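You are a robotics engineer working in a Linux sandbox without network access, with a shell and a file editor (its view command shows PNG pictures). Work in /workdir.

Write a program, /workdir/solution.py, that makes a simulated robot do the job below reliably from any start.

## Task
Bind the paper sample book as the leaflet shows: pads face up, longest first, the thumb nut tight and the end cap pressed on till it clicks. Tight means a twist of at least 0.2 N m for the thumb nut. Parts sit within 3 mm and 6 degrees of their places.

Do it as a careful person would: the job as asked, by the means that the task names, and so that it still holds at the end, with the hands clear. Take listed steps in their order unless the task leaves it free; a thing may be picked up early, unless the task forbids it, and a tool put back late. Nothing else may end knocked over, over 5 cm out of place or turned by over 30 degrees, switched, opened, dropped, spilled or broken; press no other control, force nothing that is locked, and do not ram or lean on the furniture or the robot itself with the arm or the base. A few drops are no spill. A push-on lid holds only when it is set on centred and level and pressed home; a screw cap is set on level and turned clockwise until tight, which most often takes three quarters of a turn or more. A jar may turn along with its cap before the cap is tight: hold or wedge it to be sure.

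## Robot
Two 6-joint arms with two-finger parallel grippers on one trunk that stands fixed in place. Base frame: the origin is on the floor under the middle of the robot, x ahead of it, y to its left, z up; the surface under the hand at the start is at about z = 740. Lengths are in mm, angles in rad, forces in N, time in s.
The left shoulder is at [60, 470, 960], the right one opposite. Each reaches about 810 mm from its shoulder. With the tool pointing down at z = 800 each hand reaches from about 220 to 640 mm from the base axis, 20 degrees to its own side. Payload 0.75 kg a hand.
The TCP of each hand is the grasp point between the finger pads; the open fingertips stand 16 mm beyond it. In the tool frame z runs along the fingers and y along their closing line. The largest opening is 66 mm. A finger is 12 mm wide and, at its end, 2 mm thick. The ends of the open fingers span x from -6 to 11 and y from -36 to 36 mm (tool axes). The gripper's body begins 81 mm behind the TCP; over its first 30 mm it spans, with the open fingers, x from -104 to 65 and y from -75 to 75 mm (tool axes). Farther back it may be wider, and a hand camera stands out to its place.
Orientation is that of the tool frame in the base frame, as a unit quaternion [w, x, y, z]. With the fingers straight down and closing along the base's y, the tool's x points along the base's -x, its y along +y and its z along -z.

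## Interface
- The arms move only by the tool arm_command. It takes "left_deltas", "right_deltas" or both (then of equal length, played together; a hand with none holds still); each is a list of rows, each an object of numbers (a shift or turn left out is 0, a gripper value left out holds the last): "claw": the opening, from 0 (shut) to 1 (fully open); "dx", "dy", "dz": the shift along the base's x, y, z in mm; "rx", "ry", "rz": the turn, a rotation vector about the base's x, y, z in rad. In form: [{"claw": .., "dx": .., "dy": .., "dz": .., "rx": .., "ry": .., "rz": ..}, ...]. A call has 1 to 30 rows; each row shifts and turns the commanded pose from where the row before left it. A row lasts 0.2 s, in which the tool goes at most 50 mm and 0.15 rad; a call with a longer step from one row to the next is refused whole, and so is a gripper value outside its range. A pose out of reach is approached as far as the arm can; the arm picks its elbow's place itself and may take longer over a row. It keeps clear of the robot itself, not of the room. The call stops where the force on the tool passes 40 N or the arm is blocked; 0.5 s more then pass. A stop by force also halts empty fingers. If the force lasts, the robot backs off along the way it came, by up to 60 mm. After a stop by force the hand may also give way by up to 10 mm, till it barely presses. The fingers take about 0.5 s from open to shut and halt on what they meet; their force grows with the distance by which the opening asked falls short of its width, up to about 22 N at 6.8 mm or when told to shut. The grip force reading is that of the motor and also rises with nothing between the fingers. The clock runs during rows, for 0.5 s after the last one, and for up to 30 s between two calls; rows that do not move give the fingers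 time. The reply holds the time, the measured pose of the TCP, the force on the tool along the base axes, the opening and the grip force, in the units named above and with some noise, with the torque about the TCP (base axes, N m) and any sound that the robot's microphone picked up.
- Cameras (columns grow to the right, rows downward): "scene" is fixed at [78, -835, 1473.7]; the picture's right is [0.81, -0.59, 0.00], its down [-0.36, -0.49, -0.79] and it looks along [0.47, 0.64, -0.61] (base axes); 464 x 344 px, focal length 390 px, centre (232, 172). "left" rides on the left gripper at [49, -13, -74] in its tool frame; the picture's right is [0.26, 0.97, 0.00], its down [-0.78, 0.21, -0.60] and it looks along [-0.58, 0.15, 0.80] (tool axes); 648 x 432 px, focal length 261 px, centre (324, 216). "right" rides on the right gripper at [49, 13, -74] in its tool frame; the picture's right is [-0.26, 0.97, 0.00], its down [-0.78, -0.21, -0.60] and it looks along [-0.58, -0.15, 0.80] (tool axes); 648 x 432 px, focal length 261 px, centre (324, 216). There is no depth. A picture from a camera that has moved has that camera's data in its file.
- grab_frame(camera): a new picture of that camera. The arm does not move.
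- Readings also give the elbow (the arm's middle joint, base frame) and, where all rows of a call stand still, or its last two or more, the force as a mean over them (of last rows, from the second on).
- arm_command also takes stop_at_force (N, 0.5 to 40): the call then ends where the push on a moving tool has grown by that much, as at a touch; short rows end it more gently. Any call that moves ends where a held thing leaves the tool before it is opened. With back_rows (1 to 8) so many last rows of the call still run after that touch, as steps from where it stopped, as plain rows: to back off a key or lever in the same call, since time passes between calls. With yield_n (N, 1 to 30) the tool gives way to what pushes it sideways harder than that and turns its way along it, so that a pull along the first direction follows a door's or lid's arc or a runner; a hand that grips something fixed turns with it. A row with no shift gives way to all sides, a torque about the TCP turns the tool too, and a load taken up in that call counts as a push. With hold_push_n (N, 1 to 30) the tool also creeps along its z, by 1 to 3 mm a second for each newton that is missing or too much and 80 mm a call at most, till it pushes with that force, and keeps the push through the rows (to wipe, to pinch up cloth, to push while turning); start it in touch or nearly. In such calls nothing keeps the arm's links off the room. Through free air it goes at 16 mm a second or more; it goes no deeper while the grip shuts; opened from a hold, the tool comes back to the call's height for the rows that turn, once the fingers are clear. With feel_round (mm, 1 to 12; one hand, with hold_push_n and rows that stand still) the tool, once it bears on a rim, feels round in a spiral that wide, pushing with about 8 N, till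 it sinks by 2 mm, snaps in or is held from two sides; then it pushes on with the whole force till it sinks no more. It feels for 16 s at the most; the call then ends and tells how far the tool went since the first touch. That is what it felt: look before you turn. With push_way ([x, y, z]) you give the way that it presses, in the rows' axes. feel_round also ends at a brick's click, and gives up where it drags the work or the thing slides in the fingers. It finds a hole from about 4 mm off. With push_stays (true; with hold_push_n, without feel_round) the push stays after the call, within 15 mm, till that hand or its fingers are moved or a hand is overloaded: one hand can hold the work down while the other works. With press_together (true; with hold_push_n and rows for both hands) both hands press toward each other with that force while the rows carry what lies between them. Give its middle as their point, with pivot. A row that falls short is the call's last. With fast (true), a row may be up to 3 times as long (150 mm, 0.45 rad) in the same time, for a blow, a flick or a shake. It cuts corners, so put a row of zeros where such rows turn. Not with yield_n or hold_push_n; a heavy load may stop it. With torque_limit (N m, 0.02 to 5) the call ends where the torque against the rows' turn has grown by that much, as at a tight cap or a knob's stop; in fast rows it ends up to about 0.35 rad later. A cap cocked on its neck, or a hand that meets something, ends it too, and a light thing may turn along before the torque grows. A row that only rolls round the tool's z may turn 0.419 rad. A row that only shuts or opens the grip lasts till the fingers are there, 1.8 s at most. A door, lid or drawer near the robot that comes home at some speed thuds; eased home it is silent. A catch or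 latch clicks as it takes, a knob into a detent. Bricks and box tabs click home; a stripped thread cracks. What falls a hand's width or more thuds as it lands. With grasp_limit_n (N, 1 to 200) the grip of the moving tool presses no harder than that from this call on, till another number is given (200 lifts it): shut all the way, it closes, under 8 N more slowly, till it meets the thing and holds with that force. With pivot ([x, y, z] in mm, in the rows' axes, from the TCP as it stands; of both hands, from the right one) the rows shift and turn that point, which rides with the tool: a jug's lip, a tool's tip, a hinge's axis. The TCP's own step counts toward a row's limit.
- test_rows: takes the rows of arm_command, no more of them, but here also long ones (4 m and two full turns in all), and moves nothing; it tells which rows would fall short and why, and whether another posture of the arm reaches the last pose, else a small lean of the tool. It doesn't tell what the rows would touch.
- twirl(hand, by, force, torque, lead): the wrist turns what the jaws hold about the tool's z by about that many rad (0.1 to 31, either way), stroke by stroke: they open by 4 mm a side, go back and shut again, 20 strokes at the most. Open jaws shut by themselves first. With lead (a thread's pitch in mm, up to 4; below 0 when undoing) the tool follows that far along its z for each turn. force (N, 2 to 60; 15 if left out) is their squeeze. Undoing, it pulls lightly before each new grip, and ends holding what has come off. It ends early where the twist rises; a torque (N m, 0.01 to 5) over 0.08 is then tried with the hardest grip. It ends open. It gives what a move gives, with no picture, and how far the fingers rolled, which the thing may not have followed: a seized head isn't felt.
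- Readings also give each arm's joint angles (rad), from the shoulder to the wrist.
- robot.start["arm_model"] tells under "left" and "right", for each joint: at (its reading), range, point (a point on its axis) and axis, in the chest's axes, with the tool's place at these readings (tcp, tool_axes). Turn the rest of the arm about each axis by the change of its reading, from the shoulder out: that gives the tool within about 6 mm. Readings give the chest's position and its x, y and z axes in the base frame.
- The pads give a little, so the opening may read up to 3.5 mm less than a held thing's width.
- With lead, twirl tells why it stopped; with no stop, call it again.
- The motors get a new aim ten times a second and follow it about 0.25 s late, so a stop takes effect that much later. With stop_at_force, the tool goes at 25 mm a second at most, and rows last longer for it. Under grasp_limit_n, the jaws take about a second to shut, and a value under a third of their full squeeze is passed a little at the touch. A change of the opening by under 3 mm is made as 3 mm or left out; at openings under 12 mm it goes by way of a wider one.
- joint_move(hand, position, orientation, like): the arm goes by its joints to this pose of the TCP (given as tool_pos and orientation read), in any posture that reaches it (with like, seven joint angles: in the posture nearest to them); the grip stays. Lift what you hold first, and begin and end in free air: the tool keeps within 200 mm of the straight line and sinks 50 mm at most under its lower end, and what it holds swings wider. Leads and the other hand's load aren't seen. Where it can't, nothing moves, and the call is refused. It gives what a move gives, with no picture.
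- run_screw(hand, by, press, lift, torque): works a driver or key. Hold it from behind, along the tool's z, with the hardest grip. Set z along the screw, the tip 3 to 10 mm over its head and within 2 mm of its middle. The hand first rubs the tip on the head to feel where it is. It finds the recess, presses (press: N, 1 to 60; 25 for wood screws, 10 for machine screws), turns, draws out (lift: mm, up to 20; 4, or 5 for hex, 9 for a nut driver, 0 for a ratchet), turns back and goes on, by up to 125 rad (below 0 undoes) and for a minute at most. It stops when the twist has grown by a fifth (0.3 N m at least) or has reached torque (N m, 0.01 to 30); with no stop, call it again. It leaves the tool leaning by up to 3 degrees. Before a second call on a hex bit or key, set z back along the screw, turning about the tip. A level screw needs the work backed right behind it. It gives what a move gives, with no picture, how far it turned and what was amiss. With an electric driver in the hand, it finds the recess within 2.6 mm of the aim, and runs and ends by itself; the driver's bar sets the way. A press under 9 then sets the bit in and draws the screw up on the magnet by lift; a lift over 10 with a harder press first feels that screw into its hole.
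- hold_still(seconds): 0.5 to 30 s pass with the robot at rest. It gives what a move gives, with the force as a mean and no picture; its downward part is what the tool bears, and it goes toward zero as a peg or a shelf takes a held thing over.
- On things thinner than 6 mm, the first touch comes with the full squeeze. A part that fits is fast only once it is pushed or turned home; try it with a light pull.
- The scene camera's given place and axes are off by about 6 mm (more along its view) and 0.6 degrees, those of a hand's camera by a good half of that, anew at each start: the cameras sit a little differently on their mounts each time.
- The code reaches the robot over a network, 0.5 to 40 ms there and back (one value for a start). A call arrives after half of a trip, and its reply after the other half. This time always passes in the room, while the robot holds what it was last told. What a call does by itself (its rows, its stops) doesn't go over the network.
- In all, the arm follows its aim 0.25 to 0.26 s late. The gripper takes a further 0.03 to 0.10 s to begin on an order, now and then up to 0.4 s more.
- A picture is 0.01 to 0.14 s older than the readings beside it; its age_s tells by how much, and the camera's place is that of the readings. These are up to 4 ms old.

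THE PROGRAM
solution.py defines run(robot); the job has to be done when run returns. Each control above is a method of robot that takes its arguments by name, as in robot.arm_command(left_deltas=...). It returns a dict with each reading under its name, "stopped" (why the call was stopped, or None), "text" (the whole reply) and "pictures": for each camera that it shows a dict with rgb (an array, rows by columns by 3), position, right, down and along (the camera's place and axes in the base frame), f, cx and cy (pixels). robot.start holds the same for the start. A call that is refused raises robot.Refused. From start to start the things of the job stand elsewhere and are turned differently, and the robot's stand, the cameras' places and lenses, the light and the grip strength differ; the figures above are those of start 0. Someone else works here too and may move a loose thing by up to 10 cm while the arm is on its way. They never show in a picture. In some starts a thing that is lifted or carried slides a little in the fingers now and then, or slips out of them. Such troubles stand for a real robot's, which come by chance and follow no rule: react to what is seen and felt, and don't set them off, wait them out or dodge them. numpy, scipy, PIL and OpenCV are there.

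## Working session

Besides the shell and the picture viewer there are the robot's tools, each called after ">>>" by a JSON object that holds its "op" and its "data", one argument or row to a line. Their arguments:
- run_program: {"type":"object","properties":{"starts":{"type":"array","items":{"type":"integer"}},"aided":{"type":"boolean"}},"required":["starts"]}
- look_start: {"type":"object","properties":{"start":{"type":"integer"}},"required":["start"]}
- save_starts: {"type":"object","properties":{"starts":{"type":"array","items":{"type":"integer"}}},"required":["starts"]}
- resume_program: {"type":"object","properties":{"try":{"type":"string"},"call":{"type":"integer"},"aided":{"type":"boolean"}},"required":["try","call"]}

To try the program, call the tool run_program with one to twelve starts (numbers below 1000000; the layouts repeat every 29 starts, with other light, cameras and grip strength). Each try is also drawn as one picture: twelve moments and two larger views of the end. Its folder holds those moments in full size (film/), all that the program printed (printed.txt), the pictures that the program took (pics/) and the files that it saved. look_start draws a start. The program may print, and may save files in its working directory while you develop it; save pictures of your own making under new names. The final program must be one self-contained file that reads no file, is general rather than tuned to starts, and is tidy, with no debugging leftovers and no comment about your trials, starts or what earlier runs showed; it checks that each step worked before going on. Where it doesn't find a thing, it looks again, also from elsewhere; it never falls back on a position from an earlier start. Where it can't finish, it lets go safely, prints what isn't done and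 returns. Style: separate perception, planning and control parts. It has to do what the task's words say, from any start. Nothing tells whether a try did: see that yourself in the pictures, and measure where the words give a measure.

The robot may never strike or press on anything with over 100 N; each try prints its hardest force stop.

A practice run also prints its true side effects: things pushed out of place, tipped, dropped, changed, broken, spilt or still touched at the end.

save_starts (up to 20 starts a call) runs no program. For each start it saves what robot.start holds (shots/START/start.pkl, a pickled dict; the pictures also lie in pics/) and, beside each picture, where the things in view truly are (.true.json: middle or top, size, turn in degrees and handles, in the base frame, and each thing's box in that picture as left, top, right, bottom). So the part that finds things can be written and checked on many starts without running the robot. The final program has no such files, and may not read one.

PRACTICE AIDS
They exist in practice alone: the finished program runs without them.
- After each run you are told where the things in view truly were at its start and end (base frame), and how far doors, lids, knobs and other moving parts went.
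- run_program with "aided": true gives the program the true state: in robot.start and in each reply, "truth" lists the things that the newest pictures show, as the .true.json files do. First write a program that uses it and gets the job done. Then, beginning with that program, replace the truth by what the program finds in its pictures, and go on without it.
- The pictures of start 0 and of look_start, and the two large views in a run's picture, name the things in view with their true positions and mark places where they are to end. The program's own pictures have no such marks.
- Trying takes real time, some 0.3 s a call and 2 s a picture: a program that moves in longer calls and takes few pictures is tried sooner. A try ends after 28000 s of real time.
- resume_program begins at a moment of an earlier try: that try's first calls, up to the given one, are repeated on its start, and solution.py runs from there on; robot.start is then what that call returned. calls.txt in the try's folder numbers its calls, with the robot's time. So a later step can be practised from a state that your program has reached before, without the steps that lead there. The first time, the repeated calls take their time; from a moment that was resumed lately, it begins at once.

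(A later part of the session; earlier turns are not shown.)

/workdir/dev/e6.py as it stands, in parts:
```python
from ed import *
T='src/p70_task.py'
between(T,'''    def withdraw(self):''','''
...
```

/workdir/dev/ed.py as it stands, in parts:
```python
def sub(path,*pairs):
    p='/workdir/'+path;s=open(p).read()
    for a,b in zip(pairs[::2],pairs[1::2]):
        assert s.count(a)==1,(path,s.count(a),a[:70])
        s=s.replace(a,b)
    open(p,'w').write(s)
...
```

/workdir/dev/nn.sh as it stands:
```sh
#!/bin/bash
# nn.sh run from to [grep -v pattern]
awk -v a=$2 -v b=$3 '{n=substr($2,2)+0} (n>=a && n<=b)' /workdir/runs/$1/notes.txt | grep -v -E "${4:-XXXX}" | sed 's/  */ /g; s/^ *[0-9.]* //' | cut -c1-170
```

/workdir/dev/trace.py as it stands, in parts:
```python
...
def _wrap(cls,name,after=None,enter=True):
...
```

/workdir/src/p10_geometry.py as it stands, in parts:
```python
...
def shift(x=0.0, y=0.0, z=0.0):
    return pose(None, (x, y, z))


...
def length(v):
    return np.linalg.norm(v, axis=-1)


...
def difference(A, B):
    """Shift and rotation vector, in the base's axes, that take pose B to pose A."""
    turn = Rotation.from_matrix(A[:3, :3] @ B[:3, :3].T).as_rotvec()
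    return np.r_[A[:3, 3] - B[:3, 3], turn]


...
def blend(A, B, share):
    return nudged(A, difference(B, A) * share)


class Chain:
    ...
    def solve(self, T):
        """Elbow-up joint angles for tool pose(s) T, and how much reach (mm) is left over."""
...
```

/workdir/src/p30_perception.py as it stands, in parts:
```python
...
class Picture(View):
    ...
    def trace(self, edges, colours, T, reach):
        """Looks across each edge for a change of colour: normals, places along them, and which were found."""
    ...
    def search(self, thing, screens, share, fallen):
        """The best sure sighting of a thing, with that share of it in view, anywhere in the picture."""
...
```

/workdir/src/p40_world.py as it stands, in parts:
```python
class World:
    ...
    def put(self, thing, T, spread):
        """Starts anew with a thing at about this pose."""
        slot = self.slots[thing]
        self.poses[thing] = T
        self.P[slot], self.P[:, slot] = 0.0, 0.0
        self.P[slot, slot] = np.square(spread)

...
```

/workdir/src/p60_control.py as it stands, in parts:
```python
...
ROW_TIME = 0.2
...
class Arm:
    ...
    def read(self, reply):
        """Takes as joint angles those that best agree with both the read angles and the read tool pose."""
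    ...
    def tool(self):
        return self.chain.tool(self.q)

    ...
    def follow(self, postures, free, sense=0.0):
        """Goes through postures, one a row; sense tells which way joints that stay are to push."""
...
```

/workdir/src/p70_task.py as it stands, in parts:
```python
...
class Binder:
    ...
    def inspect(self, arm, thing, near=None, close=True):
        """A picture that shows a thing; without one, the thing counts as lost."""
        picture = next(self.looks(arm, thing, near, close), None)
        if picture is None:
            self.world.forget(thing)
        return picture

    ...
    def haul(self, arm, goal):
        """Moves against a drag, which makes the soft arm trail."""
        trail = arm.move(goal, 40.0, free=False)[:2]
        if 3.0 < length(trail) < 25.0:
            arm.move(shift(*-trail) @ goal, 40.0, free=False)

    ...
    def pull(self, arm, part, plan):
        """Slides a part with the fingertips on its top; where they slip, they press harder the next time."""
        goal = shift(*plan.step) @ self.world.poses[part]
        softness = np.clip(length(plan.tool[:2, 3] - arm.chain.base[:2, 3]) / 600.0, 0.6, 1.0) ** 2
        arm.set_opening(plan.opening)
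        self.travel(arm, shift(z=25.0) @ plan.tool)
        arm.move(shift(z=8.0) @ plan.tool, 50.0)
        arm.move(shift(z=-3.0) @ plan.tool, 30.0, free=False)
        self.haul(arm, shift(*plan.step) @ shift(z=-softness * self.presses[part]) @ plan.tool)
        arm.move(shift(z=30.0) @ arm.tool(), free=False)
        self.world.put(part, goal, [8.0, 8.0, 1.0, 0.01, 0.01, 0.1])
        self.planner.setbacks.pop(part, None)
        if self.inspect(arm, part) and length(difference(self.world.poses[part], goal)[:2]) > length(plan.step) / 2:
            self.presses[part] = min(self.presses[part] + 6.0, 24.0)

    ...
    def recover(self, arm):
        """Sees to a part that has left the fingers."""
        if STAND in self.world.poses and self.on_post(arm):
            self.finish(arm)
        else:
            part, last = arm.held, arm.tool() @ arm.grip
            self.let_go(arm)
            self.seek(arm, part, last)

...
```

View /workdir/scratch/pull95.png

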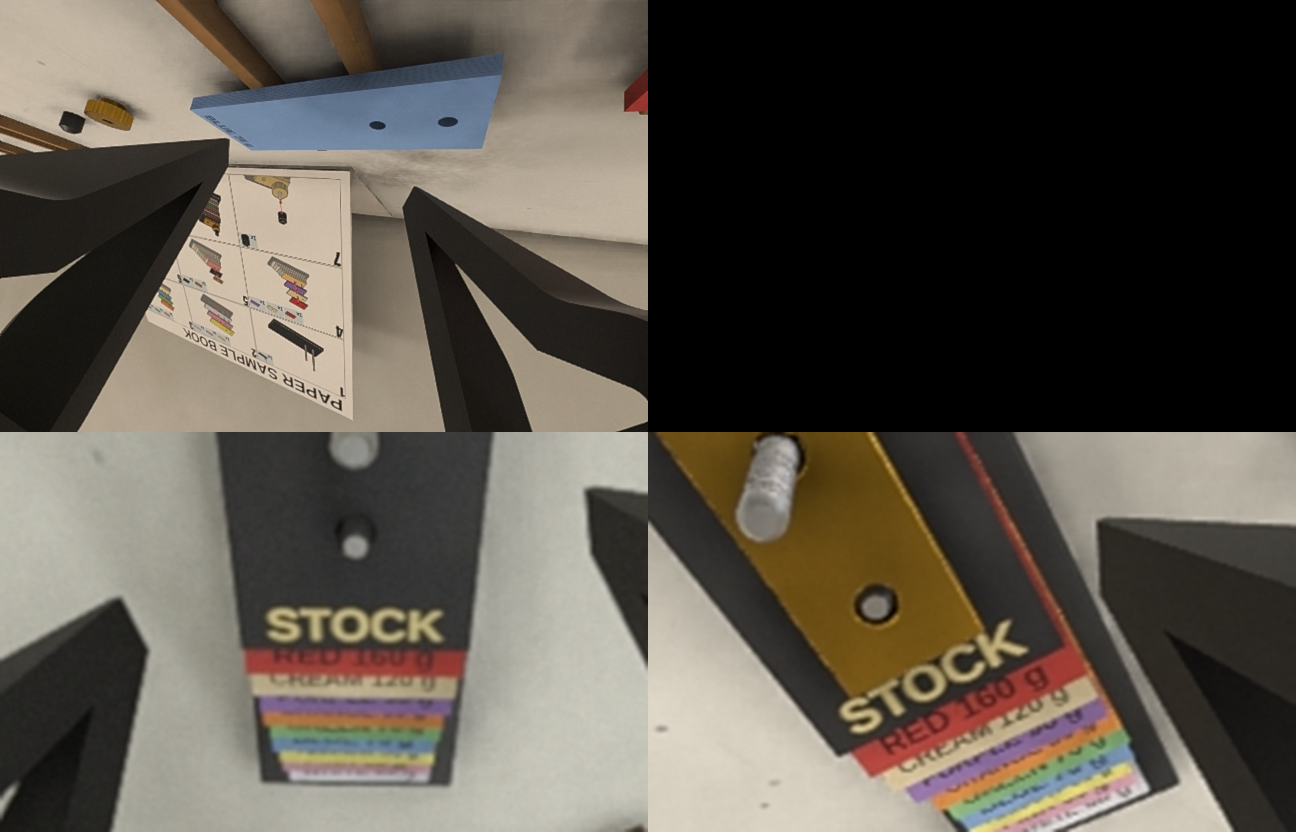

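```bash
cd /workdir/dev; ls ../runs/044_start95; for r in ../runs/03[5-9]_start* ../runs/04[01234]_start*; do n=$(basename $r); [ -f $r/notes.txt ] && { ./nn.sh $n 0 2000 'turn \[' | awk -v n=$n '/> pull /{on=1; print "== " n " " $0; next} on&&/> inspect/{on=0} on&&(/ T /||/< move/){print "   " $0}' | cut -c1-170 ; }; done > /tmp/pulls.txt; grep -c "==" /tmp/pulls.txt; wc -l /tmp/pulls.txt; python3 - <<'E'
import re,numpy as np
txt=open('/tmp/pulls.txt').read().split('== ')[1:]
for b in txt:
    L=b.strip().split('\n')
    m=re.search(r'(\S+) #(\d+) > pull (\w) (\w+) pull\[\w+ \(([-\d.]+),([-\d.]+),([-\d.]+) y(\S+) s([\d.]+)\) \[([^\]]*)\]',L[0])
    if not m: print(L[0]); continue
    step=np.array(m.group(10).split(),float)
    mv={}
    for l in L[1:]:
        t=re.search(r' T (\w+) \[([^\]]*)\] -> \[([^\]]*)\]',l)
        if t:
            a=np.array(t.group(2).split(),float);c=np.array(t.group(3).split(),float)
            mv.setdefault(t.group(1),[a,c])[1]=c
    errs=[re.search(r'\) \[([^\]]*)\]',l).group(1).split()[2] for l in L[1:] if '< move' in l]
    z=mv.get(m.group(4),[[0,0,0]])[0][2]
    print(m.group(1),'#'+m.group(2),m.group(3),m.group(4),'z%d'%z,'s'+m.group(9),'step %d'%np.linalg.norm(step),{k:int(np.linalg.norm(v[1][:2]-v[0][:2])) for k,v in mv.items()},' '.join(errs))
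E
```

```text
calls.txt
cp_blue.pkl
cp_clamp.pkl
cp_cover.pkl
cp_cream.pkl
cp_end.pkl
cp_green.pkl
cp_orange.pkl
cp_pink.pkl
cp_purple.pkl
cp_red.pkl
cp_thumb.pkl
cp_white.pkl
cp_yellow.pkl
film
film.png
log.pkl
moves.pkl
notes.txt
pics
printed.txt
seen.pkl
solution.py
110
971 /tmp/pulls.txt
038_start139 #183 L blue z755 s34.4 step 88 {'blue': 88} 1.71 0.8 2.62 12.09 12.1 -6.71
038_start139 #434 L red z755 s28.6 step 64 {'red': 64} 3.75 -0.91 3.63 11.97 12.01 -4.83
038_start33 #125 R pink z755 s22.9 step 24 {'pink': 21} -0.5 -0.39 4.73 13.84 13.86 -9.32
038_start34 #190 L blue z755 s40.1 step 95 {'blue': 95} -1.05 -1.67 3.39 11.8 11.43 -6.5
038_start34 #453 L red z755 s28.6 step 8 {'red': 5} -0.98 -1.5 2.63 11.53 11.65 -8.8
038_start34 #603 R clamp z743 s40.1 step 24 {'clamp': 12} -0.64 0.49 3.29 11.71 12.02 -7.3
038_start34 #620 R clamp z743 s40.1 step 96 {'clamp': 81} -1.05 -0.05 5.25 12.43 12.34 -4.86
038_start34 #644 R clamp z743 s34.4 step 128 {'clamp': 120} -0.23 -0.66 3.01 11.72 11.15 -0.77
038_start39 #364 L red z755 s40.1 step 111 {'red': 80} -4.03 -5.27 3.89 12.46 5.53 3.71
038_start41 #528 R clamp z753 s45.8 step 79 {'clamp': 3} 2.44 -1.24 6.81 -0.86 -0.83 -9.69
038_start42 #432 L red z755 s40.1 step 120 {'red': 118} 0.29 -0.4 4.06 13.45 13.63 -4.58
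038_start43 #136 R pink z755 s28.6 step 56 {'pink': 49} -1.94 -4.04 2.91 12. 12.13 -3.09
038_start43 #498 L red z755 s34.4 step 80 {'red': 72} 3.17 0.7 3.28 12.68 12.12 -8.
038_start44 #391 L red z755 s34.4 step 104 {'red': 101} -3.24 -4.54 3.53 12.16 12.15 -5.2
038_start45 #157 R blue z755 s34.4 step 87 {'blue': 88} -1.65 -3.21 3.18 12.36 12.36 -4.45
038_start45 #359 L red z755 s28.6 step 16 {'red': 16} -3.56 -5.66 3.29 12.1 12.09 -9.05
038_start46 #130 R pink z755 s28.6 step 55 {'pink': 54} -3.99 -4.33 3.69 12.56 12.45 -2.44
038_start48 #147 L blue z755 s34.4 step 87 {'blue': 84} -2.39 -3.02 2.87 12.39 12.36 -4.89
038_start48 #438 L red z755 s28.6 step 88 {'red': 83} -3.5 -3.49 2.91 11.83 11.6 -4.54
039_start50 #294 L blue z755 s34.4 step 80 {'blue': 68} 1.46 0.13 3.24 12.49 12.58 0.7
039_start50 #336 L blue z755 s22.9 step 48 {'blue': 36} -3.55 -4.04 2.81 12.27 11.59 -1.04
039_start52 #271 L blue z755 s34.4 step 88 {'blue': 85} -2.45 -2.21 3.45 12.93 12.87 -6.93
039_start52 #478 R cream z743 s11.5 step 8 {'cream': 6} 2.68 1.43 9.49 18.64 18.48 3.65
039_start52 #577 L red z755 s28.6 step 64 {'red': 59} -0.46 -2.08 3.37 12.28 11.79 -5.32
039_start53 #299 L blue z755 s34.4 step 80 {'blue': 79} -1.61 -2.54 4.13 12.51 12.57 -7.31
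040_start58 #223 R pink z755 s28.6 step 64 {'pink': 60} -3.52 -3.64 3.59 12.63 12.52 0.6
040_start58 #532 L cover z754 s22.9 step 56 {'cover': 48} 4.63 2.51 3.02 12.35 12.36 -4.65
040_start58 #575 L red z755 s40.1 step 136 {'red': 133} -0.76 -1.71 3.98 12.67 12.62 -26.37
040_start59 #182 R pink z755 s22.9 step 39 {'pink': 38} 0.51 1.38 3.21 12.27 12.12 -2.09
040_start60 #243 R pink z755 s22.9 step 63 {'pink': 60} -0.97 -3.24 2.73 11.83 11.55 -8.08
040_start60 #355 L blue z755 s34.4 step 88 {'blue': 84} -2.91 -2.86 3.18 12.02 12.28 -4.06
040_start60 #507 R orange z743 s5.7 step 32 {'orange': 13} -0.23 0.63 2.25 11.3 11.25 3.89
040_start61 #302 L white z743 s5.7 step 8 {'white': 8} 0.56 0.3 2.43 11.41 11. 7.61
040_start61 #320 L white z743 s5.7 step 8 {'white': 13} -0.54 -0.24 2.19 17.71 17.67 6.06
040_start61 #339 L white z743 s5.7 step 8 {'white': 10} 1.23 0.46 2.55 23.5 23.64 6.79
040_start61 #358 L white z743 s5.7 step 8 {'white': 5} 0.69 0.57 2.32 23.38 23.42 5.57
040_start61 #377 L white z743 s5.7 step 8 {'white': 6} 0.73 -0.78 2.33 23.54 23.87 6.05
040_start61 #396 L white z743 s5.7 step 8 {'white': 14} -0.95 -0.49 2.18 23.39 23.54 5.
040_start61 #415 L white z743 s5.7 step 8 {'white': 17} 0.06 -0.18 2.17 23.85 23.58 5.65
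040_start61 #433 L white z743 s5.7 step 8 {'white': 16, 'cover': 3} -0.02 -0.38 2.42 23.54 22.95 5.73
040_start61 #450 L white z743 s5.7 step 8 {'white': 14, 'cover': 9} 0.68 0.42 2.2 23.57 23.23 6.12
040_start61 #467 L white z0 s5.7 step 8 {} 0.04 0.01 2.35 23.36 23.59 5.4
040_start61 #485 L white z0 s5.7 step 8 {} -0.02 -0.6 2.29 23.53 23.17 5.77
040_start61 #502 L white z743 s5.7 step 8 {'white': 2} 0.49 -0.18 2.51 23.62 23.61 4.69
040_start61 #520 L white z0 s5.7 step 8 {} 0.54 -0.05 2.28 23.53 23.03 4.02
040_start61 #537 L white z0 s5.7 step 8 {} -0.47 0.82 2.31 23.61 22.61 4.64
040_start61 #554 L white z0 s5.7 step 8 {} -0.98 -0.49 2.16 23.82 22.93 5.92
040_start61 #571 L white z743 s5.7 step 8 {'white': 4, 'cover': 2} -0.89 -1.55 2.36 23.59 23. 5.04
040_start62 #187 R pink z755 s22.9 step 23 {'pink': 21} -1.87 -1.61 3.77 12.65 12.73 -6.74
040_start63 #154 L white z755 s28.6 step 23 {'white': 22} -1.41 -3.11 3.49 12.23 12.25 -6.86
040_start63 #171 L white z755 s22.9 step 8 {'white': 7} 4.54 2.15 3.01 11.68 11.94 -8.59
040_start63 #188 L white z755 s22.9 step 8 {'white': 11} 2.99 -0.97 3.25 11.8 12.11 -5.04
040_start63 #204 L white z755 s22.9 step 8 {'white': 8} -0.55 0.75 3.19 11.73 11.83 -5.82
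040_start63 #220 L white z755 s17.2 step 8 {'white': 6} 3.37 0.38 2.72 11.4 11.76 -8.69
040_start63 #235 L white z755 s17.2 step 8 {'white': 7} 0.66 0.78 2.78 11.59 11.98 -7.36
040_start63 #461 L blue z755 s40.1 step 111 {'blue': 109} -1.52 -1.21 3.09 12.31 12.58 -4.98
040_start63 #770 L red z755 s28.6 step 47 {'red': 45} -3.58 -3.21 2.61 11.64 11.8 -6.3
040_start63 #838 L cover z742 s5.7 step 32 {'cover': 24} 0.06 -0.11 2.8 11.93 12.12 -1.9
040_start63 #853 L cover z742 s5.7 step 8 {'cover': 4} 1.17 1.59 2.86 11.79 11.81 -2.27
040_start63 #868 L cover z0 s5.7 step 8 {} -0.59 2.84 17.64 17.96 -2.26
040_start63 #882 L cover z0 s5.7 step 8 {} 1.36 2.85 23.79 24.12 -1.85
040_start63 #896 L cover z0 s5.7 step 8 {} -0.29 3.01 23.77 24.19 -3.52
040_start63 #910 L cover z742 s5.7 step 16 {'cover': 12} -0.34 1.25 2.88 23.84 24.3 -1.32
042_start64 #107 R pink z755 s28.6 step 15 {'pink': 15} 0.55 3.11 3.49 12.39 12.49 -6.56
042_start64 #255 L blue z755 s34.4 step 88 {'blue': 85} -1.9 -1.87 3.88 12.89 12.57 -1.04
042_start64 #477 L red z755 s22.9 step 8 {'red': 4} -0.25 0.44 3.33 12.33 12.4 0.73
042_start67 #181 L blue z755 s40.1 step 95 {'blue': 98} -1.99 -4.02 3.68 12.31 12.5 -4.85
042_start68 #353 L red z0 s40.1 step 111 {} -2.21 -5.72 4.05 5.82 6.34 5.61
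042_start68 #372 L red z755 s40.1 step 111 {'red': 76} 4.78 3.14 4.03 17.88 1.98 5.65
042_start69 #195 L blue z755 s28.6 step 63 {'blue': 59} 3.53 4.5 3.33 12.15 11.75 -7.37
042_start71 #450 L red z755 s40.1 step 119 {'red': 117} -0.55 -2.44 3.78 13.43 13.55 -4.13
042_start72 #132 R pink z755 s28.6 step 55 {'pink': 54} -6.43 -7.69 3.47 12.56 12.53 -7.15
042_start72 #455 L red z755 s34.4 step 80 {'red': 76} 2.45 3.83 3.1 12.02 11.98 -6.25
042_start73 #417 L red z755 s34.4 step 104 {'red': 101} 2.21 0.99 3.66 12.3 12.46 -6.32
042_start74 #153 R blue z755 s34.4 step 88 {'blue': 90} -0.05 -3.31 3.71 12.88 12.86 -6.15
042_start74 #358 L red z755 s28.6 step 15 {'red': 15} 0.61 -5.05 3.66 12.45 12.38 -6.24
042_start75 #127 R pink z755 s28.6 step 56 {'pink': 35} -2.13 -1.34 3.65 12.44 12.17 4.75
043_start66 #130 R pink z755 s28.6 step 55 {'pink': 50} -5.1 -6.2 3.41 12.35 12.42 -6.55
043_start66 #218 L blue z755 s45.8 step 96 {'blue': 34, 'green': 35} -4.01 -3.72 3.83 -0.16 -0.47 -7.72
043_start66 #246 L blue z755 s40.1 step 55 {'blue': 56} 2.36 2.22 3.7 18.45 18.47 -8.04
043_start67 #193 L blue z755 s40.1 step 96 {'blue': 96} -0.47 0.18 3.59 12.69 12.71 -4.95
043_start76 #114 R pink z755 s28.6 step 72 {'pink': 69} 1.79 -1.01 3.14 12.33 12.38 -6.97
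043_start76 #238 L blue z755 s34.4 step 88 {'blue': 82} -0.5 -6.24 2.92 12.3 12.49 0.48
043_start77 #150 L blue z755 s34.4 step 88 {'blue': 83} 1.96 2.59 2.59 12.31 11.84 -3.63
043_start77 #363 L red z755 s28.6 step 87 {'red': 63} -6.77 -7.87 2.9 12.07 11.59 2.7
043_start79 #213 L blue z755 s34.4 step 80 {'blue': 77} -1.93 -0.12 2.83 12.51 11.89 -0.58
043_start81 #226 L blue z755 s34.4 step 88 {'blue': 86} -1.24 -0.28 3.5 12.37 12.44 -3.69
043_start81 #479 L red z755 s28.6 step 63 {'red': 57} -2.78 -1.56 3.67 12.79 11.98 -7.38
043_start82 #239 L blue z755 s34.4 step 80 {'blue': 78} -3.18 -1.26 2.75 11.92 11.78 -5.21
043_start84 #132 R pink z755 s22.9 step 56 {'pink': 51} -3.61 -1.13 2.95 12. 12.1 -6.15
043_start84 #404 L red z755 s28.6 step 55 {'red': 55} -0.92 -3.67 3.71 12.64 12.75 -1.76
044_start87 #126 R pink z755 s28.6 step 64 {'pink': 63} -4. -5.8 3.18 12.21 12.13 -3.95
044_start87 #437 L cover z754 s28.6 step 64 {'cover': 50} -0.14 -1.89 3.49 12.42 12.18 -4.27
044_start87 #480 L red z755 s40.1 step 136 {'red': 133} -1.3 -3.44 3.57 12.53 12.59 -3.62
044_start88 #102 R pink z755 s22.9 step 15 {'pink': 11} -1.09 -1.04 2.97 12.05 11.96 -7.27
044_start89 #165 R pink z755 s28.6 step 64 {'pink': 60} 3.03 1.48 3.74 12.73 12.7 -4.54
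044_start89 #250 L blue z755 s34.4 step 87 {'blue': 88} 1.92 0.99 2.98 11.83 11.94 -7.73
044_start91 #105 R pink z755 s22.9 step 23 {'pink': 21} 2.25 1.64 3.19 12.65 12.4 -9.19
044_start92 #195 L blue z755 s40.1 step 95 {'blue': 90} -3.04 -2.3 3.55 12.12 11.72 -8.97
044_start92 #444 L red z755 s28.6 step 16 {'red': 13} -2.21 -3.57 3.28 12.16 12.12 -5.37
044_start93 #106 R pink z755 s28.6 step 16 {'pink': 12} 3.3 3.73 2.83 11.93 11.89 -6.17
044_start93 #240 L blue z755 s34.4 step 87 {'blue': 82} -1.31 -0.35 2.98 12.16 11.68 1.09
044_start93 #461 L red z755 s22.9 step 7 {'red': 6} 1. -0.99 2.79 11.6 11.93 -2.5
044_start95 #131 R pink z755 s28.6 step 56 {'pink': 49} -1.27 -0.93 2.56 11.68 11.57 -1.99
044_start95 #216 L blue z755 s45.8 step 96 {'blue': 37, 'green': 36} -2.17 -3.75 3.9 -1.11 -5.43
044_start96 #199 L blue z755 s40.1 step 87 {'blue': 87} -2.69 -5.76 3.58 12.29 12.29 -6.12
044_start97 #354 L red z0 s40.1 step 112 {} -6.85 -7.38 3.38 6.11 1.83 7.94
044_start97 #373 L red z0 s40.1 step 111 {} 4.38 4.34 3.5 7.94 0.62 7.41
044_start97 #391 L red z755 s40.1 step 112 {'red': 83} -4.88 4.4 2.91 23.83 23.34 6.53
044_start98 #184 L blue z755 s28.6 step 63 {'blue': 59} 3.68 8.41 3.76 13.03 12.62 -6.41
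```

```bash
cd /workdir; cat src/p60_control.py; cat mk.sh; cat dev/ed.py
```

```text
# =============================================================================
# Control: one soft arm, moved to true poses with its joints' friction made up for.
# =============================================================================

ROW_TIME = 0.2
# Per joint: how far the command lies beyond the joint at rest, and the half width of its friction band.
FRICTION = np.array([[0.0, 2.5], [-20.0, 18.0], [-5.0, 4.5], [0.0, 3.0], [-3.0, 3.5], [0.0, 3.0]]) * 1e-3
SLIP = np.array([1.5, 2.0, 3.5, 3.0, 3.5, 3.0]) * 1e-3  # how far from that a joint may come to rest


class Dropped(Exception):
    """The held part has left the fingers."""


class Arm:
    def __init__(self, robot, hand, world):
        self.robot, self.hand, self.world = robot, hand, world
        self.nominal = world.nominal[hand]
        self.held, self.grip = None, None  # the part in the fingers and its pose in the tool frame
        self.heard = ""
        self.lag = FRICTION.copy()
        self.lag_doubt = np.array([np.diag(d) ** 2 for d in ([2, 1], [8, 4], [4, 1.5], [2, 1], [3, 1], [2, 1])]) * 1e-6
        self.read(robot.start)
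        self.home = self.nominal.tool(self.q)
        self.command = self.home
        self.synced = False  # whether the robot's commanded pose is known to be that
        self.swaying = False

    def read(self, reply):
        """Takes as joint angles those that best agree with both the read angles and the read tool pose."""
        w, x, y, z = reply[self.hand + "_orientation"]
        read = pose(Rotation.from_quat([x, y, z, w]).as_matrix(), reply[self.hand + "_tool_pos"])
        q = self.nominal.angles(reply[self.hand + "_joint angles"])
        weights = np.repeat([1 / 0.15, 1 / 0.0007], 3)
        A = np.vstack([self.nominal.jacobian(q) * weights[:, None], np.eye(6) / 0.0006])
        b = np.r_[difference(read, self.nominal.tool(q)) * weights, np.zeros(6)]
        self.q = q + np.linalg.lstsq(A, b, rcond=None)[0]
        self.opening = reply[self.hand + "_grip_width"]
        self.reply = reply
        self.heard += str(reply.get("heard", ""))

    def take(self, reply, guided=False):
        """Takes in the reply to a motion, which the robot may have guided by force; tells whether it ran through."""
        self.read(reply)
        if reply["stopped"] or guided:
            self.command, self.synced = self.nominal.tool(self.q), False
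        if self.held and self.opening < min(self.held.size[:2]) - 8.0:
            raise Dropped(self)
        return not reply["stopped"]

    @property
    def chain(self):
        return self.world.chain(self.hand)

    def tool(self):
        return self.chain.tool(self.q)

    def aim(self, q, way):
        return q + self.lag[:, 0] + way * self.lag[:, 1]

    def learn(self, aim, way):
        """Updates the friction model from where a free move has ended."""
        for j, doubt in enumerate(self.lag_doubt):
            doubt += np.diag([0.0005, 0.0]) ** 2
            if way[j]:
                h = np.array([1.0, way[j]])
                variance = h @ doubt @ h + SLIP[j] ** 2
                surprise = np.clip(aim[j] - self.q[j] - h @ self.lag[j], -3.0 * variance ** 0.5, 3.0 * variance ** 0.5)
                gain = doubt @ h / variance
                self.lag[j] += gain * surprise
                doubt -= np.outer(gain, h @ doubt)
        self.lag[:, 1] = np.clip(self.lag[:, 1], 0.4 * FRICTION[:, 1], 2.0 * FRICTION[:, 1])

    def swing(self, q, splits=2):
        """Goes by the joints to a posture; this also sets the commanded pose anew."""
        way = np.where(np.abs(q - self.q) > 0.02, np.sign(q - self.q), 0.0)
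        way[1] = -1.0 * way.any()  # the shoulder may end on either side of its friction: rather too high than too low
        aim = np.clip(self.aim(q, way), *self.nominal.limits.T)
        command, far = self.nominal.tool(aim), np.abs(q - self.q)[1:3].sum()
        x, y, z, w = Rotation.from_matrix(command[:3, :3]).as_quat().tolist()
        try:
            reply = self.robot.joint_move(hand=self.hand, position=command[:3, 3].tolist(), orientation=[w, x, y, z],
                                          like=self.nominal.reading(aim))
        except self.robot.Refused:
            return splits > 0 and self.swing((self.q + q) / 2, splits - 1) and self.swing(q, splits - 1)
        self.command, self.synced, self.swaying = command, True, True
        self.lag_doubt[:, 0, 0] += (0.5 * SLIP) ** 2
        self.lag_doubt[1] += (0.015 * far) ** 2 * np.array([[1.0, -0.7], [-0.7, 1.0]])
        return self.take(reply)

    def come_to_rest(self):
        if self.swaying:
            self.swaying = False
            self.take(self.robot.hold_still(seconds=0.5))

    def relax(self, push=0.0):
        """Takes the load off the joints' friction, but for a share of it by which the shoulder pushes down."""
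        self.follow([self.q], False, push * np.eye(6)[1])

    def move(self, goal, speed=80.0, free=True):
        """Moves the tool along a straight line; free tells that it should touch nothing."""
        chain, start = self.chain, self.tool()
        gap = difference(goal, start)
        count = int(max(length(gap[:3]), 200.0 * length(gap[3:])) / (speed * ROW_TIME)) + 1
        self.follow([chain.solve(blend(start, goal, (k + 1) / count))[0] for k in range(count)], free)
        return difference(self.tool(), goal)

    def turn(self, turns, speed=30.0, free=True):
        """Turns some joints and leaves the others to their friction, which is the finest way to move."""
        count = int(length(self.chain.jacobian(self.q)[:3] @ turns) / (speed * ROW_TIME)) + 1
        self.follow(list(np.linspace(self.q, self.q + turns, count + 1)[1:]), free)

    def roll(self, angle, step=0.14, **options):
        """Turns the last joint's command on, and no other; tells whether nothing stopped it."""
        step = step if self.synced else min(step, 0.14)
        count = int(abs(angle) / step) + 1
        row = dict(zip(("rx", "ry", "rz"), (self.command[:3, 2] * angle / count).tolist()))
        self.command = self.command @ spin(2, angle)
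        return self.send([row] * count + [{"dz": 0.0}], **options)

    def twist(self):
        """The torque with which what is held resists a clockwise turn."""
        return -np.dot(self.reply[self.hand + "_ft_torque"], self.nominal.tool(self.q)[:3, 2])

    def press(self, force):
        """Pushes along the fingers for a while."""
        self.send([{"dz": 0.0}] * 12, hold_push_n=force)

    def feel_round(self):
        """Feels in a small spiral for the place where what is held sinks."""
        self.send([{"dz": 0.0}] * 3, hold_push_n=8.0, feel_round=4.0, push_way=[0.0, 0.0, -1.0])

    def lower(self, drop, speed=20.0):
        """Lowers the tool by the shoulder alone."""
        self.turn(np.eye(6)[1] * -drop / self.chain.jacobian(self.q)[2, 1], speed, free=False)

    def turns_to(self, goal, point):
        """Turns of the shoulder and the wrist that put a point of the tool, and its roll, as at a goal pose."""
        chain, q, joints = self.chain, self.q.copy(), [1, 3, 4, 5]
        for _ in range(3):
            tool, J = chain.tool(q), chain.jacobian(q)
            J[:3] += np.cross(J[3:].T, tool[:3, :3] @ point).T
            miss = np.r_[carry(goal, point) - carry(tool, point), difference(goal, tool)[5]]
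            q[joints] += np.linalg.solve(J[[0, 1, 2, 5]][:, joints], miss)
        return q - self.q

    def follow(self, postures, free, sense=0.0):
        """Goes through postures, one a row; sense tells which way joints that stay are to push."""
        if not self.synced:
            self.swing(self.q, 0)
        steps = np.diff([self.q] + postures, axis=0)
        ways = np.where(np.abs(steps) > 3e-4 / len(steps), np.sign(steps), sense)
        aims = [self.aim(self.q, 0.8 * ways[0])] + [self.aim(q, way) for q, way in zip(postures, ways)]
        rows = []
        for aim in aims:
            command = self.nominal.tool(aim)
            step = difference(command, self.command)
            parts = int(max(length(step[:3]) / 49.0, length(step[3:]) / 0.148)) + 1
            rows += [dict(zip(("dx", "dy", "dz", "rx", "ry", "rz"), (step / parts).tolist()))] * parts
            self.command = command
        ended = self.send(rows + [{"dz": 0.0}])
        if ended and free and self.synced and self.nominal.solve(self.command)[1] > 20.0:
            self.learn(aims[-1], ways[-1])

    def send(self, rows, **options):
        """Plays rows; tells whether all of them ran."""
        self.swaying = False
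        return all(self.take(self.robot.arm_command(**{self.hand + "_deltas": rows[first:first + 30]}, **options),
                             "hold_push_n" in options) for first in range(0, len(rows), 30))

    def set_opening(self, opening):
        for _ in range(2):  # fingertips that rub on something may halt the call, which then eases the arm
            if self.send([{"claw": float(np.clip(opening / FULL_OPENING, 0.0, 1.0))}]):
                break
#!/bin/bash
cd /workdir; cat src/p*.py dev/trace.py $1 > solution.py; python3 -m py_compile solution.py; python3 -m pyflakes solution.py 2>/dev/null | head
def sub(path,*pairs):
    p='/workdir/'+path;s=open(p).read()
    for a,b in zip(pairs[::2],pairs[1::2]):
        assert s.count(a)==1,(path,s.count(a),a[:70])
        s=s.replace(a,b)
    open(p,'w').write(s)
def between(path,a,b,new):
    p='/workdir/'+path;s=open(p).read();assert s.count(a)==1,(s.count(a),a);i=s.index(a);j=s.index(b,i+len(a)) if b else len(s);open(p,'w').write(s[:i]+new+s[j:])
```

```bash
cd /workdir; cat dev/trace.py; cd dev; ./nn.sh 044_start97 350 400 'turn \[|observe' | cut -c1-150 | head -70
```

```text
# ---- development only ----
import pickle as _pickle, time as _time, functools as _ft, traceback as _tb
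np.set_printoptions(precision=2,suppress=True,linewidth=200)
class Recorder:
    def __init__(s,robot):
        s._r=robot; s.start=robot.start; s.Refused=robot.Refused; s.log=[('start',{},robot.start,0.)]; s.t=0; s.notes=[]; s.moves=[]; s.seen={}
    def __getattr__(s,name):
        f=getattr(s._r,name)
        def call(**kw):
            try: r=f(**kw)
            except s.Refused as e:
                s.log.append((name,kw,'refused: '+str(e),0)); note('REFUSED',name,str(e)[:150]); raise
            s.log.append((name,kw,r,_time.process_time())); s.t=r.get('time_s',s.t)
            ex=[l for l in r.get('text','').split('\n') if l and not l.startswith(('left','right','chest','time','stops so','truth'))]
            if ex and name!='grab_frame': note('!',name,*ex)
            for t in r.get('truth',[]):
                c=np.r_[t['centre'],t['yaw'],t['tilt']];n=t['name']
                if not any(k in n for k in('sample','cover','clamp p','thumb','end cap')): continue
                o=s.seen.get(n);s.seen[n]=c
                if o is not None and (np.abs(c-o)>[1.5,1.5,1.5,2.5,2.5]).any(): note('T',n.split()[0] if 'stand' not in n else 'stand',o,'->',c)
            return r
        return call
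_R=None;_depth=[0]
def note(*a):
    _R.notes.append(f"{_R.t:6.1f} #{len(_R.log)-1:<4d}"+' '*_depth[0]+' '.join(_f(x) for x in a))
def _f(x):
    if isinstance(x,Thing): return x.name.split()[0]
    if isinstance(x,Arm): return x.hand[0].upper()
    if isinstance(x,Route): return f"route[{x.hand} c{x.cost:.1f} {_g(x.grasp)} {'' if x.spot is None else _f(x.spot)}]"
    if isinstance(x,Grasp): return _g(x)
    if isinstance(x,Pull): return f'pull[{x.hand} {_f(x.tool)} {x.step} {_f(x.blocker)}]'
    if isinstance(x,Sighting): return f"sh{x.share:.2f} sc{x.score:.2f} sp{x.spill:.2f} mk{x.marks:.2f}"
    if isinstance(x,Picture): return 'pic'
    if isinstance(x,np.ndarray) and x.shape==(4,4): return f"({x[0,3]:.1f},{x[1,3]:.1f},{x[2,3]:.1f} y{np.degrees(heading(x)):.1f} s{np.degrees(min(slope(x),np.pi-slope(x))):.1f})"
    if isinstance(x,float): return f"{x:.2f}"
    if isinstance(x,(list,tuple)): return '['+' '.join(_f(y) for y in x[:5])+']'
    return str(x)
def _g(g):
    d=-g.tool[:3,2];return f"x{g.tool[0,3]:.0f} lean{np.degrees(np.arcsin(g.tool[2,0])):.0f} turn{np.degrees(np.arctan2(-g.tool[0,1],g.tool[1,1])):.0f} w{g.width:.0f}"
def _wrap(cls,name,after=None,enter=True):
    f=getattr(cls,name,None)
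    if f is None: return
    def g(self,*a,**k):
        if enter: note('>',name,*a)
        _depth[0]+=1
        try: r=f(self,*a,**k)
        finally: _depth[0]-=1
        x=after(self,r,*a,**k) if after else [r]
        if x is not None and (after or r is not None): note('<',name,*x)
        return r
    setattr(cls,name,g)
_D=np.array([1,1,1,57.3,57.3,57.3])
for _n in 'bind sweep inspect drag_stand haul free move_stand pull approach pick recover put_down aim thread check_seat press_on set_aside turn_over restore_stand tighten withdraw'.split(): _wrap(Binder,_n)
_wrap(Binder,'line_up',lambda s,r,arm,*a,**k:[difference(s.offset(arm),np.eye(4))*_D],False)
_wrap(Binder,'reached',lambda s,r,arm,h=97.7,*a,**k:[h,r,difference(s.offset(arm),np.eye(4))*_D if arm.held else ''],False)
_tn=Arm.turn
def _tn2(s,turns,*a,**k):
    q=s.q;_tn(s,turns,*a,**k);note('turn',(turns*1e3).round(1),'err',((s.q-q-turns)*1e3).round(1),s.chain.jacobian(q)[:3]@(s.q-q-turns))
Arm.turn=_tn2
import io as _io,os as _os
class _P(_pickle.Pickler):
    def persistent_id(s,o):
        if isinstance(o,Thing): return 'T'+o.name
        if isinstance(o,Recorder): return 'R'
        if isinstance(o,Planner): return 'P'
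        if isinstance(o,type) and globals().get(o.__name__) is o and o.__module__==World.__module__: return 'C'+o.__name__
class _U(_pickle.Unpickler):
    def persistent_load(s,i): return _R if i=='R' else None if i=='P' else globals()[i[1:]] if i[0]=='C' else {t.name:t for t in THINGS+[POST]}[i[1:]]
    def find_class(s,m,n): return globals()[n] if n in('World','Arm','Eyes','Chain','Floor','Route','Grasp') else super().find_class(m,n)
def checkpoint(B,name):
    b=_io.BytesIO();_P(b).dump(dict(vars(B)));import zlib;open(f'cp_{name}.pkl','wb').write(zlib.compress(b.getvalue(),1));note('checkpoint',name)
def restore(path):
    B=Binder.__new__(Binder);vars(B).update(_U(_io.BytesIO(__import__('zlib').decompress(open(path,'rb').read()))).load());B.planner=Planner(B.world,B.eyes);return B
_bd=Binder.bind
def _bd2(s,part):
    if part not in s.eyes.bound: checkpoint(s,part.name.split()[0])
    return _bd(s,part)
Binder.bind=_bd2
_wrap(World,'observe',lambda s,r,hand,th,g:[hand[0],th,g,s.poses[th]],False)
_wrap(Arm,'set_opening',lambda s,r,o:[s,float(o),s.opening] if o==0 else None,False)
_wrap(Arm,'move',lambda s,r,goal,*a,**k:[s,goal,r*_D,s.reply[s.hand+'_force']],False)
_mg=Eyes.measure_grip
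def _mg2(s,arm,pic,*a,**k):
    g0=arm.grip;r=_mg(s,arm,pic,*a,**k);note('grip',r,difference(inverse(g0)@arm.grip,np.eye(4))*_D,'tip',carry(inverse(arm.grip),FINGERTIP));return r
Eyes.measure_grip=_mg2
_ln=Arm.learn
def _ln2(s,aim,way):
    _R.moves.append((s.hand,len(_R.log)-1,s._before,aim,way,s.q,s.lag.copy()));_ln(s,aim,way)
Arm.learn=_ln2
_fo=Arm.follow
def _fo2(s,*a,**k):
    s._before=s.q;return _fo(s,*a,**k)
Arm.follow=_fo2
_wrap(Planner,'pull',None,False);_wrap(Arm,'feel_round');_wrap(Eyes,'on_stand',lambda s,r,arm,pic,part,*a:[part,None if r is None else difference(r.pose,np.eye(4))*_D,r and r.side],False)
_wrap(Arm,'roll',lambda s,r,a,*x,**k:[float(a),r,s.q[5],s.twist(),s.opening],False)
_wrap(Arm,'press',lambda s,r,f:[f,s.tool(),s.reply[s.hand+'_force'],s.heard],False)
_ft0=Picture.fit
def _ft2(s,thing,*a):
    r=_ft0(s,thing,*a)
    if _VERBOSE and r: note('  fit',thing,r,r.pose)
    return r
_VERBOSE=False
Picture.fit=_ft2
_run=run
def run(robot):
    global _R
    _R=Recorder(robot)
    try: _run(_R)
    except Exception: note(_tb.format_exc());print(_tb.format_exc()[-600:])
    finally:
        open('notes.txt','w').write('\n'.join(_R.notes)+'\n')
        _pickle.dump(_R.seen,open('seen.pkl','wb'));_pickle.dump(_R.log,open('log.pkl','wb'));_pickle.dump(_R.moves,open('moves.pkl','wb'));print('cpu',round(_time.process_time()))
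#353 < move L (667.1,205.0,810.5 y156.6 s40.1) [-1.97 -0.92 -5.02 -0.18 0.54 0.1 ] [5.10 -2.60 4.80]
#354 < inspect pic
#354 < pull pull[left (693.3,193.4,776.0 y156.6 s40.1) [-111.97 2.67 -0. ] None]
#354 > pull L red pull[left (693.3,193.4,776.0 y156.6 s40.1) [-111.97 2.67 -0. ] None]
#359 < move L (693.3,193.4,801.0 y156.6 s40.1) [-2.44 0.46 -6.85 0.32 0.81 0.19] [2.60 -2.50 3.80]
#360 < move L (693.3,193.4,784.0 y156.6 s40.1) [-1.66 -0.82 -7.38 0.08 0.75 0.06] [-24.10 9.10 7.40]
#361 < move L (693.3,193.4,773.0 y156.6 s40.1) [ 0.02 -0.81 3.38 -0.09 -0.18 -0.2 ] [6.90 -3.00 5.90]
#361 > haul L (581.4,196.0,764.0 y156.6 s40.1)
#362 < move L (581.4,196.0,764.0 y156.6 s40.1) [ 2.02 -2.62 6.11 -0.76 -0.57 -0.19] [14.00 -9.70 -11.50]
#363 < move L (579.3,198.7,764.0 y156.6 s40.1) [ 1.09 -0.28 1.83 -0.14 -0.05 0.07] [2.80 -2.60 2.10]
#364 < move L (580.4,198.4,795.9 y156.7 s40.2) [ 0.97 -1.06 7.94 -0.31 -0.58 0.15] [14.50 -9.00 -11.10]
#364 > inspect L red
#369 < move L (569.6,194.3,822.1 y180.0 s17.2) [-2.08 -0.49 4.48 -0.04 -0.27 -0.1 ] [4.50 -1.90 4.20]
#370 < inspect pic
#370 > free red []
#370 < pull pull[left (693.7,193.3,776.0 y156.6 s40.1) [-111.96 3.14 -0. ] None]
#370 > inspect L red (693.7,193.3,776.0 y156.6 s40.1)
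#372 < move L (667.1,204.8,810.5 y156.6 s40.1) [ 0.57 -1.16 7.02 -0.1 -0.8 0.05] [-7.00 3.20 4.40]
#373 < inspect pic
#373 < pull pull[left (693.3,193.9,776.0 y156.6 s40.1) [-111.96 2.98 -0. ] None]
#373 > pull L red pull[left (693.3,193.9,776.0 y156.6 s40.1) [-111.96 2.98 -0. ] None]
#378 < move L (693.3,193.9,801.0 y156.6 s40.1) [ 1.76 -0.39 4.38 -0.2 -0.56 0.18] [-17.70 5.80 6.00]
#379 < move L (693.3,193.9,784.0 y156.6 s40.1) [ 0.52 -0.41 4.34 -0.21 -0.14 0.15] [-19.10 6.90 5.50]
#380 < move L (693.3,193.9,773.0 y156.6 s40.1) [ 1.49 -0.38 3.5 -0.07 -0.46 -0.05] [-19.00 7.60 8.20]
#380 > haul L (581.3,196.8,758.0 y156.6 s40.1)
#381 < move L (581.3,196.8,758.0 y156.6 s40.1) [ 2.87 -1.55 7.94 -0.35 -0.51 -0.48] [13.40 -9.30 -12.10]
#382 < move L (578.5,198.4,758.0 y156.6 s40.1) [ 0.97 -2.02 0.62 -0.25 0. -0.22] [1.40 -2.40 2.70]
#383 < move L (579.4,196.4,788.7 y156.6 s40.2) [ 2.05 -1.73 7.41 -0.41 -0.67 -0.25] [13.20 -8.90 -11.10]
#383 > inspect L red
#387 < move L (569.6,195.1,822.1 y180.0 s17.2) [-0.33 0.09 -0.14 0.1 -0.11 -0.33] [-16.70 10.10 2.00]
#388 < inspect pic
#388 > free red []
#388 < pull pull[left (694.3,193.1,776.0 y156.6 s40.1) [-111.95 3.25 -0. ] None]
#388 > inspect L red (694.3,193.1,776.0 y156.6 s40.1)
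#390 < move L (667.7,204.6,810.5 y156.6 s40.1) [-0.03 -0.34 -0.23 -0. -0.03 0.02] [-21.00 8.00 5.00]
#391 < inspect pic
#391 < pull pull[left (693.8,193.3,776.0 y156.6 s40.1) [-111.97 2.8 -0. ] None]
#391 > pull L red pull[left (693.8,193.3,776.0 y156.6 s40.1) [-111.97 2.8 -0. ] None]
#396 < move L (693.8,193.3,801.0 y156.6 s40.1) [-1.32 0.84 -4.88 0.34 0.3 0.03] [-9.40 4.10 5.20]
#397 < move L (693.8,193.3,784.0 y156.6 s40.1) [ 1.43 -1.03 4.4 -0.18 -0.93 -0.24] [6.00 -3.10 5.70]
#398 T red [695. 191. 755. -92. 0.] -> [698. 190. 755. -92. 0.]
#398 < move L (693.8,193.3,773.0 y156.6 s40.1) [ 1.66 -0.23 2.91 -0.48 -0.3 0.2 ] [-26.50 10.00 9.30]
#398 > haul L (581.8,196.1,752.0 y156.6 s40.1)
#399 T red [698. 190. 755. -92. 0.] -> [619. 192. 755. -91. 0.]
#399 < move L (581.8,196.1,752.0 y156.6 s40.1) [10.8 -0.85 23.83 -0.89 -1.97 -0.2 ] [12.60 -8.50 -6.50]
#400 T red [619. 192. 755. -91. 0.] -> [614. 193. 755. -91. 0.]
#400 < move L (571.0,197.0,752.0 y156.6 s40.1) [16.58 -0.63 23.34 -0.75 -2.72 -0.3 ] [9.40 -5.20 5.00]
```

```bash
cd /workdir; cat dev/x_res.py; ls old; cd dev; python3 - <<'E'
from ed import *
sub('src/p60_control.py',
'''    def move(self, goal, speed=80.0, free=True):
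        """Moves the tool along a straight line; free tells that it should touch nothing."""
        chain, start = self.chain, self.tool()
        gap = difference(goal, start)
        count = int(max(length(gap[:3]), 200.0 * length(gap[3:])) / (speed * ROW_TIME)) + 1
        self.follow([chain.solve(blend(start, goal, (k + 1) / count))[0] for k in range(count)], free)
        return difference(self.tool(), goal)
''',
'''    def line(self, start, goal, speed):
        """Postures, one a row, that take the tool along a straight line."""
        chain, gap = self.chain, difference(goal, start)
        count = int(max(length(gap[:3]), 200.0 * length(gap[3:])) / (speed * ROW_TIME)) + 1
        return [chain.solve(blend(start, goal, (k + 1) / count))[0] for k in range(count)]

    def move(self, goal, speed=80.0, free=True):
        """Moves the tool along a straight line; free tells that it should touch nothing."""
        self.follow(self.line(self.tool(), goal, speed), free)
        return difference(self.tool(), goal)

    def rub(self, goal, depth):
        """Moves the tool over what it rests on, and presses on that by aiming at a depth under it."""
        start, end = shift(z=-depth) @ self.tool(), shift(z=-depth) @ goal
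        self.follow(self.line(self.tool(), start, 50.0) + self.line(start, end, 40.0), False)
        return difference(self.tool(), goal)
''')
sub('src/p70_task.py',
'''        """Slides a part with the fingertips on its top; where they slip, they press harder the next time."""
        goal = shift(*plan.step) @ self.world.poses[part]
''','''        """Slides a part with the fingertips on its top; where they slip, they stop, and press harder the next time."""
        lay, trail = self.world.poses[part], np.zeros(3)
''',
'''        self.haul(arm, shift(*plan.step) @ shift(z=-softness * self.presses[part]) @ plan.tool)
        arm.move(shift(z=30.0) @ arm.tool(), free=False)
        self.world.put(part, goal, [8.0, 8.0, 1.0, 0.01, 0.01, 0.1])
        self.planner.setbacks.pop(part, None)
        if self.inspect(arm, part) and length(difference(self.world.poses[part], goal)[:2]) > length(plan.step) / 2:
''','''        for step in np.linspace(0.0, plan.step, int(length(plan.step) / 25.0) + 3)[1:]:
            trail = arm.rub(shift(*step - trail * [1, 1, 0]) @ plan.tool, softness * self.presses[part])[:3].clip(-20.0, 20.0)
            if trail[2] < -3.0:  # off the part, they would drag its rest along
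                break
            self.world.put(part, shift(*step) @ lay, [8.0, 8.0, 1.0, 0.01, 0.01, 0.1])
        arm.move(shift(z=30.0) @ arm.tool(), free=False)
        self.planner.setbacks.pop(part, None)
        if self.inspect(arm, part) and length(difference(self.world.poses[part], lay)[:2]) < length(plan.step) / 2:
''',
'''        """Sees to a part that has left the fingers."""
''','''        """Sees to a part that has left the fingers."""
        print(f"The {arm.held.name} has slipped out of the fingers.")
''')
sub('dev/trace.py',"_wrap(Planner,'pull',None,False);","_wrap(Arm,'rub',lambda s,r,goal,d:[s,goal,float(d),r*_D,s.reply[s.hand+'_force']],False);_wrap(Planner,'pull',None,False);")
E
grep -n "haul" ../src/*.py; grep -n "def put" -A14 ../src/p40_world.py; grep -n "def locate" -A32 ../src/p45_eyes.py
```

```text
def _run(robot):
    B=restore(_CP);n=0
    try:
        while B.to_do and n<_N:
            B.bind(B.to_do[0]);del B.to_do[0];n+=1
    except Stuck as e: print('stuck',e)
    B.withdraw()
solution_030.py
src_021
src_024
src_026
src_028
src_030
src_038
src_039
src_040
src_042
src_043
src_044
src_045
../src/p70_task.py:123:    def haul(self, arm, goal):
../src/p70_task.py:157:            self.haul(arm, shift(*step) @ arm.tool())
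43:    def put(self, thing, T, spread):
44-        """Starts anew with a thing at about this pose."""
45-        slot = self.slots[thing]
46-        self.poses[thing] = T
47-        self.P[slot], self.P[:, slot] = 0.0, 0.0
48-        self.P[slot, slot] = np.square(spread)
49-
50-    def loosen(self, thing, spread):
51-        slot = self.slots[thing]
52-        self.P[slot, slot] += np.square(spread)
53-
54-    def forget(self, thing):
55-        self.poses.pop(thing, None)
56-
57-    def dependence(self, hand, thing, T):
66:    def locate(self, arm, picture, thing, strict=False, shown=0.1):
67-        """Looks for a loose thing where it was and then in the whole picture, if that share of it should show there."""
68-        look, sighting, fallen = self.look_of(thing), None, thing in self.world.fallen
69-        if thing in self.world.poses:
70-            if picture.shows(carry(self.world.poses[thing], thing.body.rim)).mean() < shown:
71-                return False
72-            sighting = self.expected(arm, picture, thing)
73-        if fallen or not (sighting and (sighting.sure or sighting.score > 0.85)):
74-            elsewhere = picture.search(look, self.screens(thing, arm), 0.72 if strict and look is thing else 0.3, fallen)
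75-            if elsewhere and thing is STAND and thing in self.world.poses:
76-                turned = abs(wrap(heading(elsewhere.pose) - heading(self.world.poses[thing])))
77-                elsewhere = elsewhere if turned < 2.4 else None  # else its ends are mixed up
78-            if elsewhere and not (sighting and sighting.merit > elsewhere.merit - 0.03):
79-                sighting = elsewhere
80-        if not (sighting and (sighting.sure if strict else sighting.fair)):
81-            return False
82-        self.accept(arm, picture, thing, sighting)
83-        return True
84-
85-    def survey(self, arm, picture, things):
86-        for thing in things:
87-            if thing not in self.bound and all(thing is not other.held for other in self.arms.values()):
88-                self.locate(arm, picture, thing, strict=True, shown=0.6)
89-
90-    def confirm(self, arm, picture, thing):
91-        """Takes in a thing where it shows about where it was; tells whether it does."""
92-        sighting = self.expected(arm, picture, thing)
93-        seen = bool(sighting and sighting.share > 0.06 and sighting.score > 0.75 - 0.15 * sighting.marks)
94-        if seen:
95-            self.accept(arm, picture, thing, sighting)
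96-        return seen
97-
98-    def follow_stand(self, arm, picture, pushed=(0.0, 0.0)):
```

```bash
cd /workdir; (echo "_CP='/workdir/runs/044_start95/cp_blue.pkl';_N=1"; cat dev/x_res.py) > /tmp/x.py; ./mk.sh /tmp/x.py; grep -n checkpoint runs/044_start95/notes.txt | head -5; grep -n checkpoint runs/044_start97/notes.txt | sed -n 8,10p
```

```text
71:  55.3 #47  checkpoint white
157: 119.1 #102 checkpoint pink
272: 206.7 #179 checkpoint yellow
332: 244.6 #211 checkpoint blue
439: 334.1 #286 checkpoint green
498: 353.1 #292 checkpoint cream
553: 389.1 #325 checkpoint red
732: 553.7 #458 checkpoint cover
```

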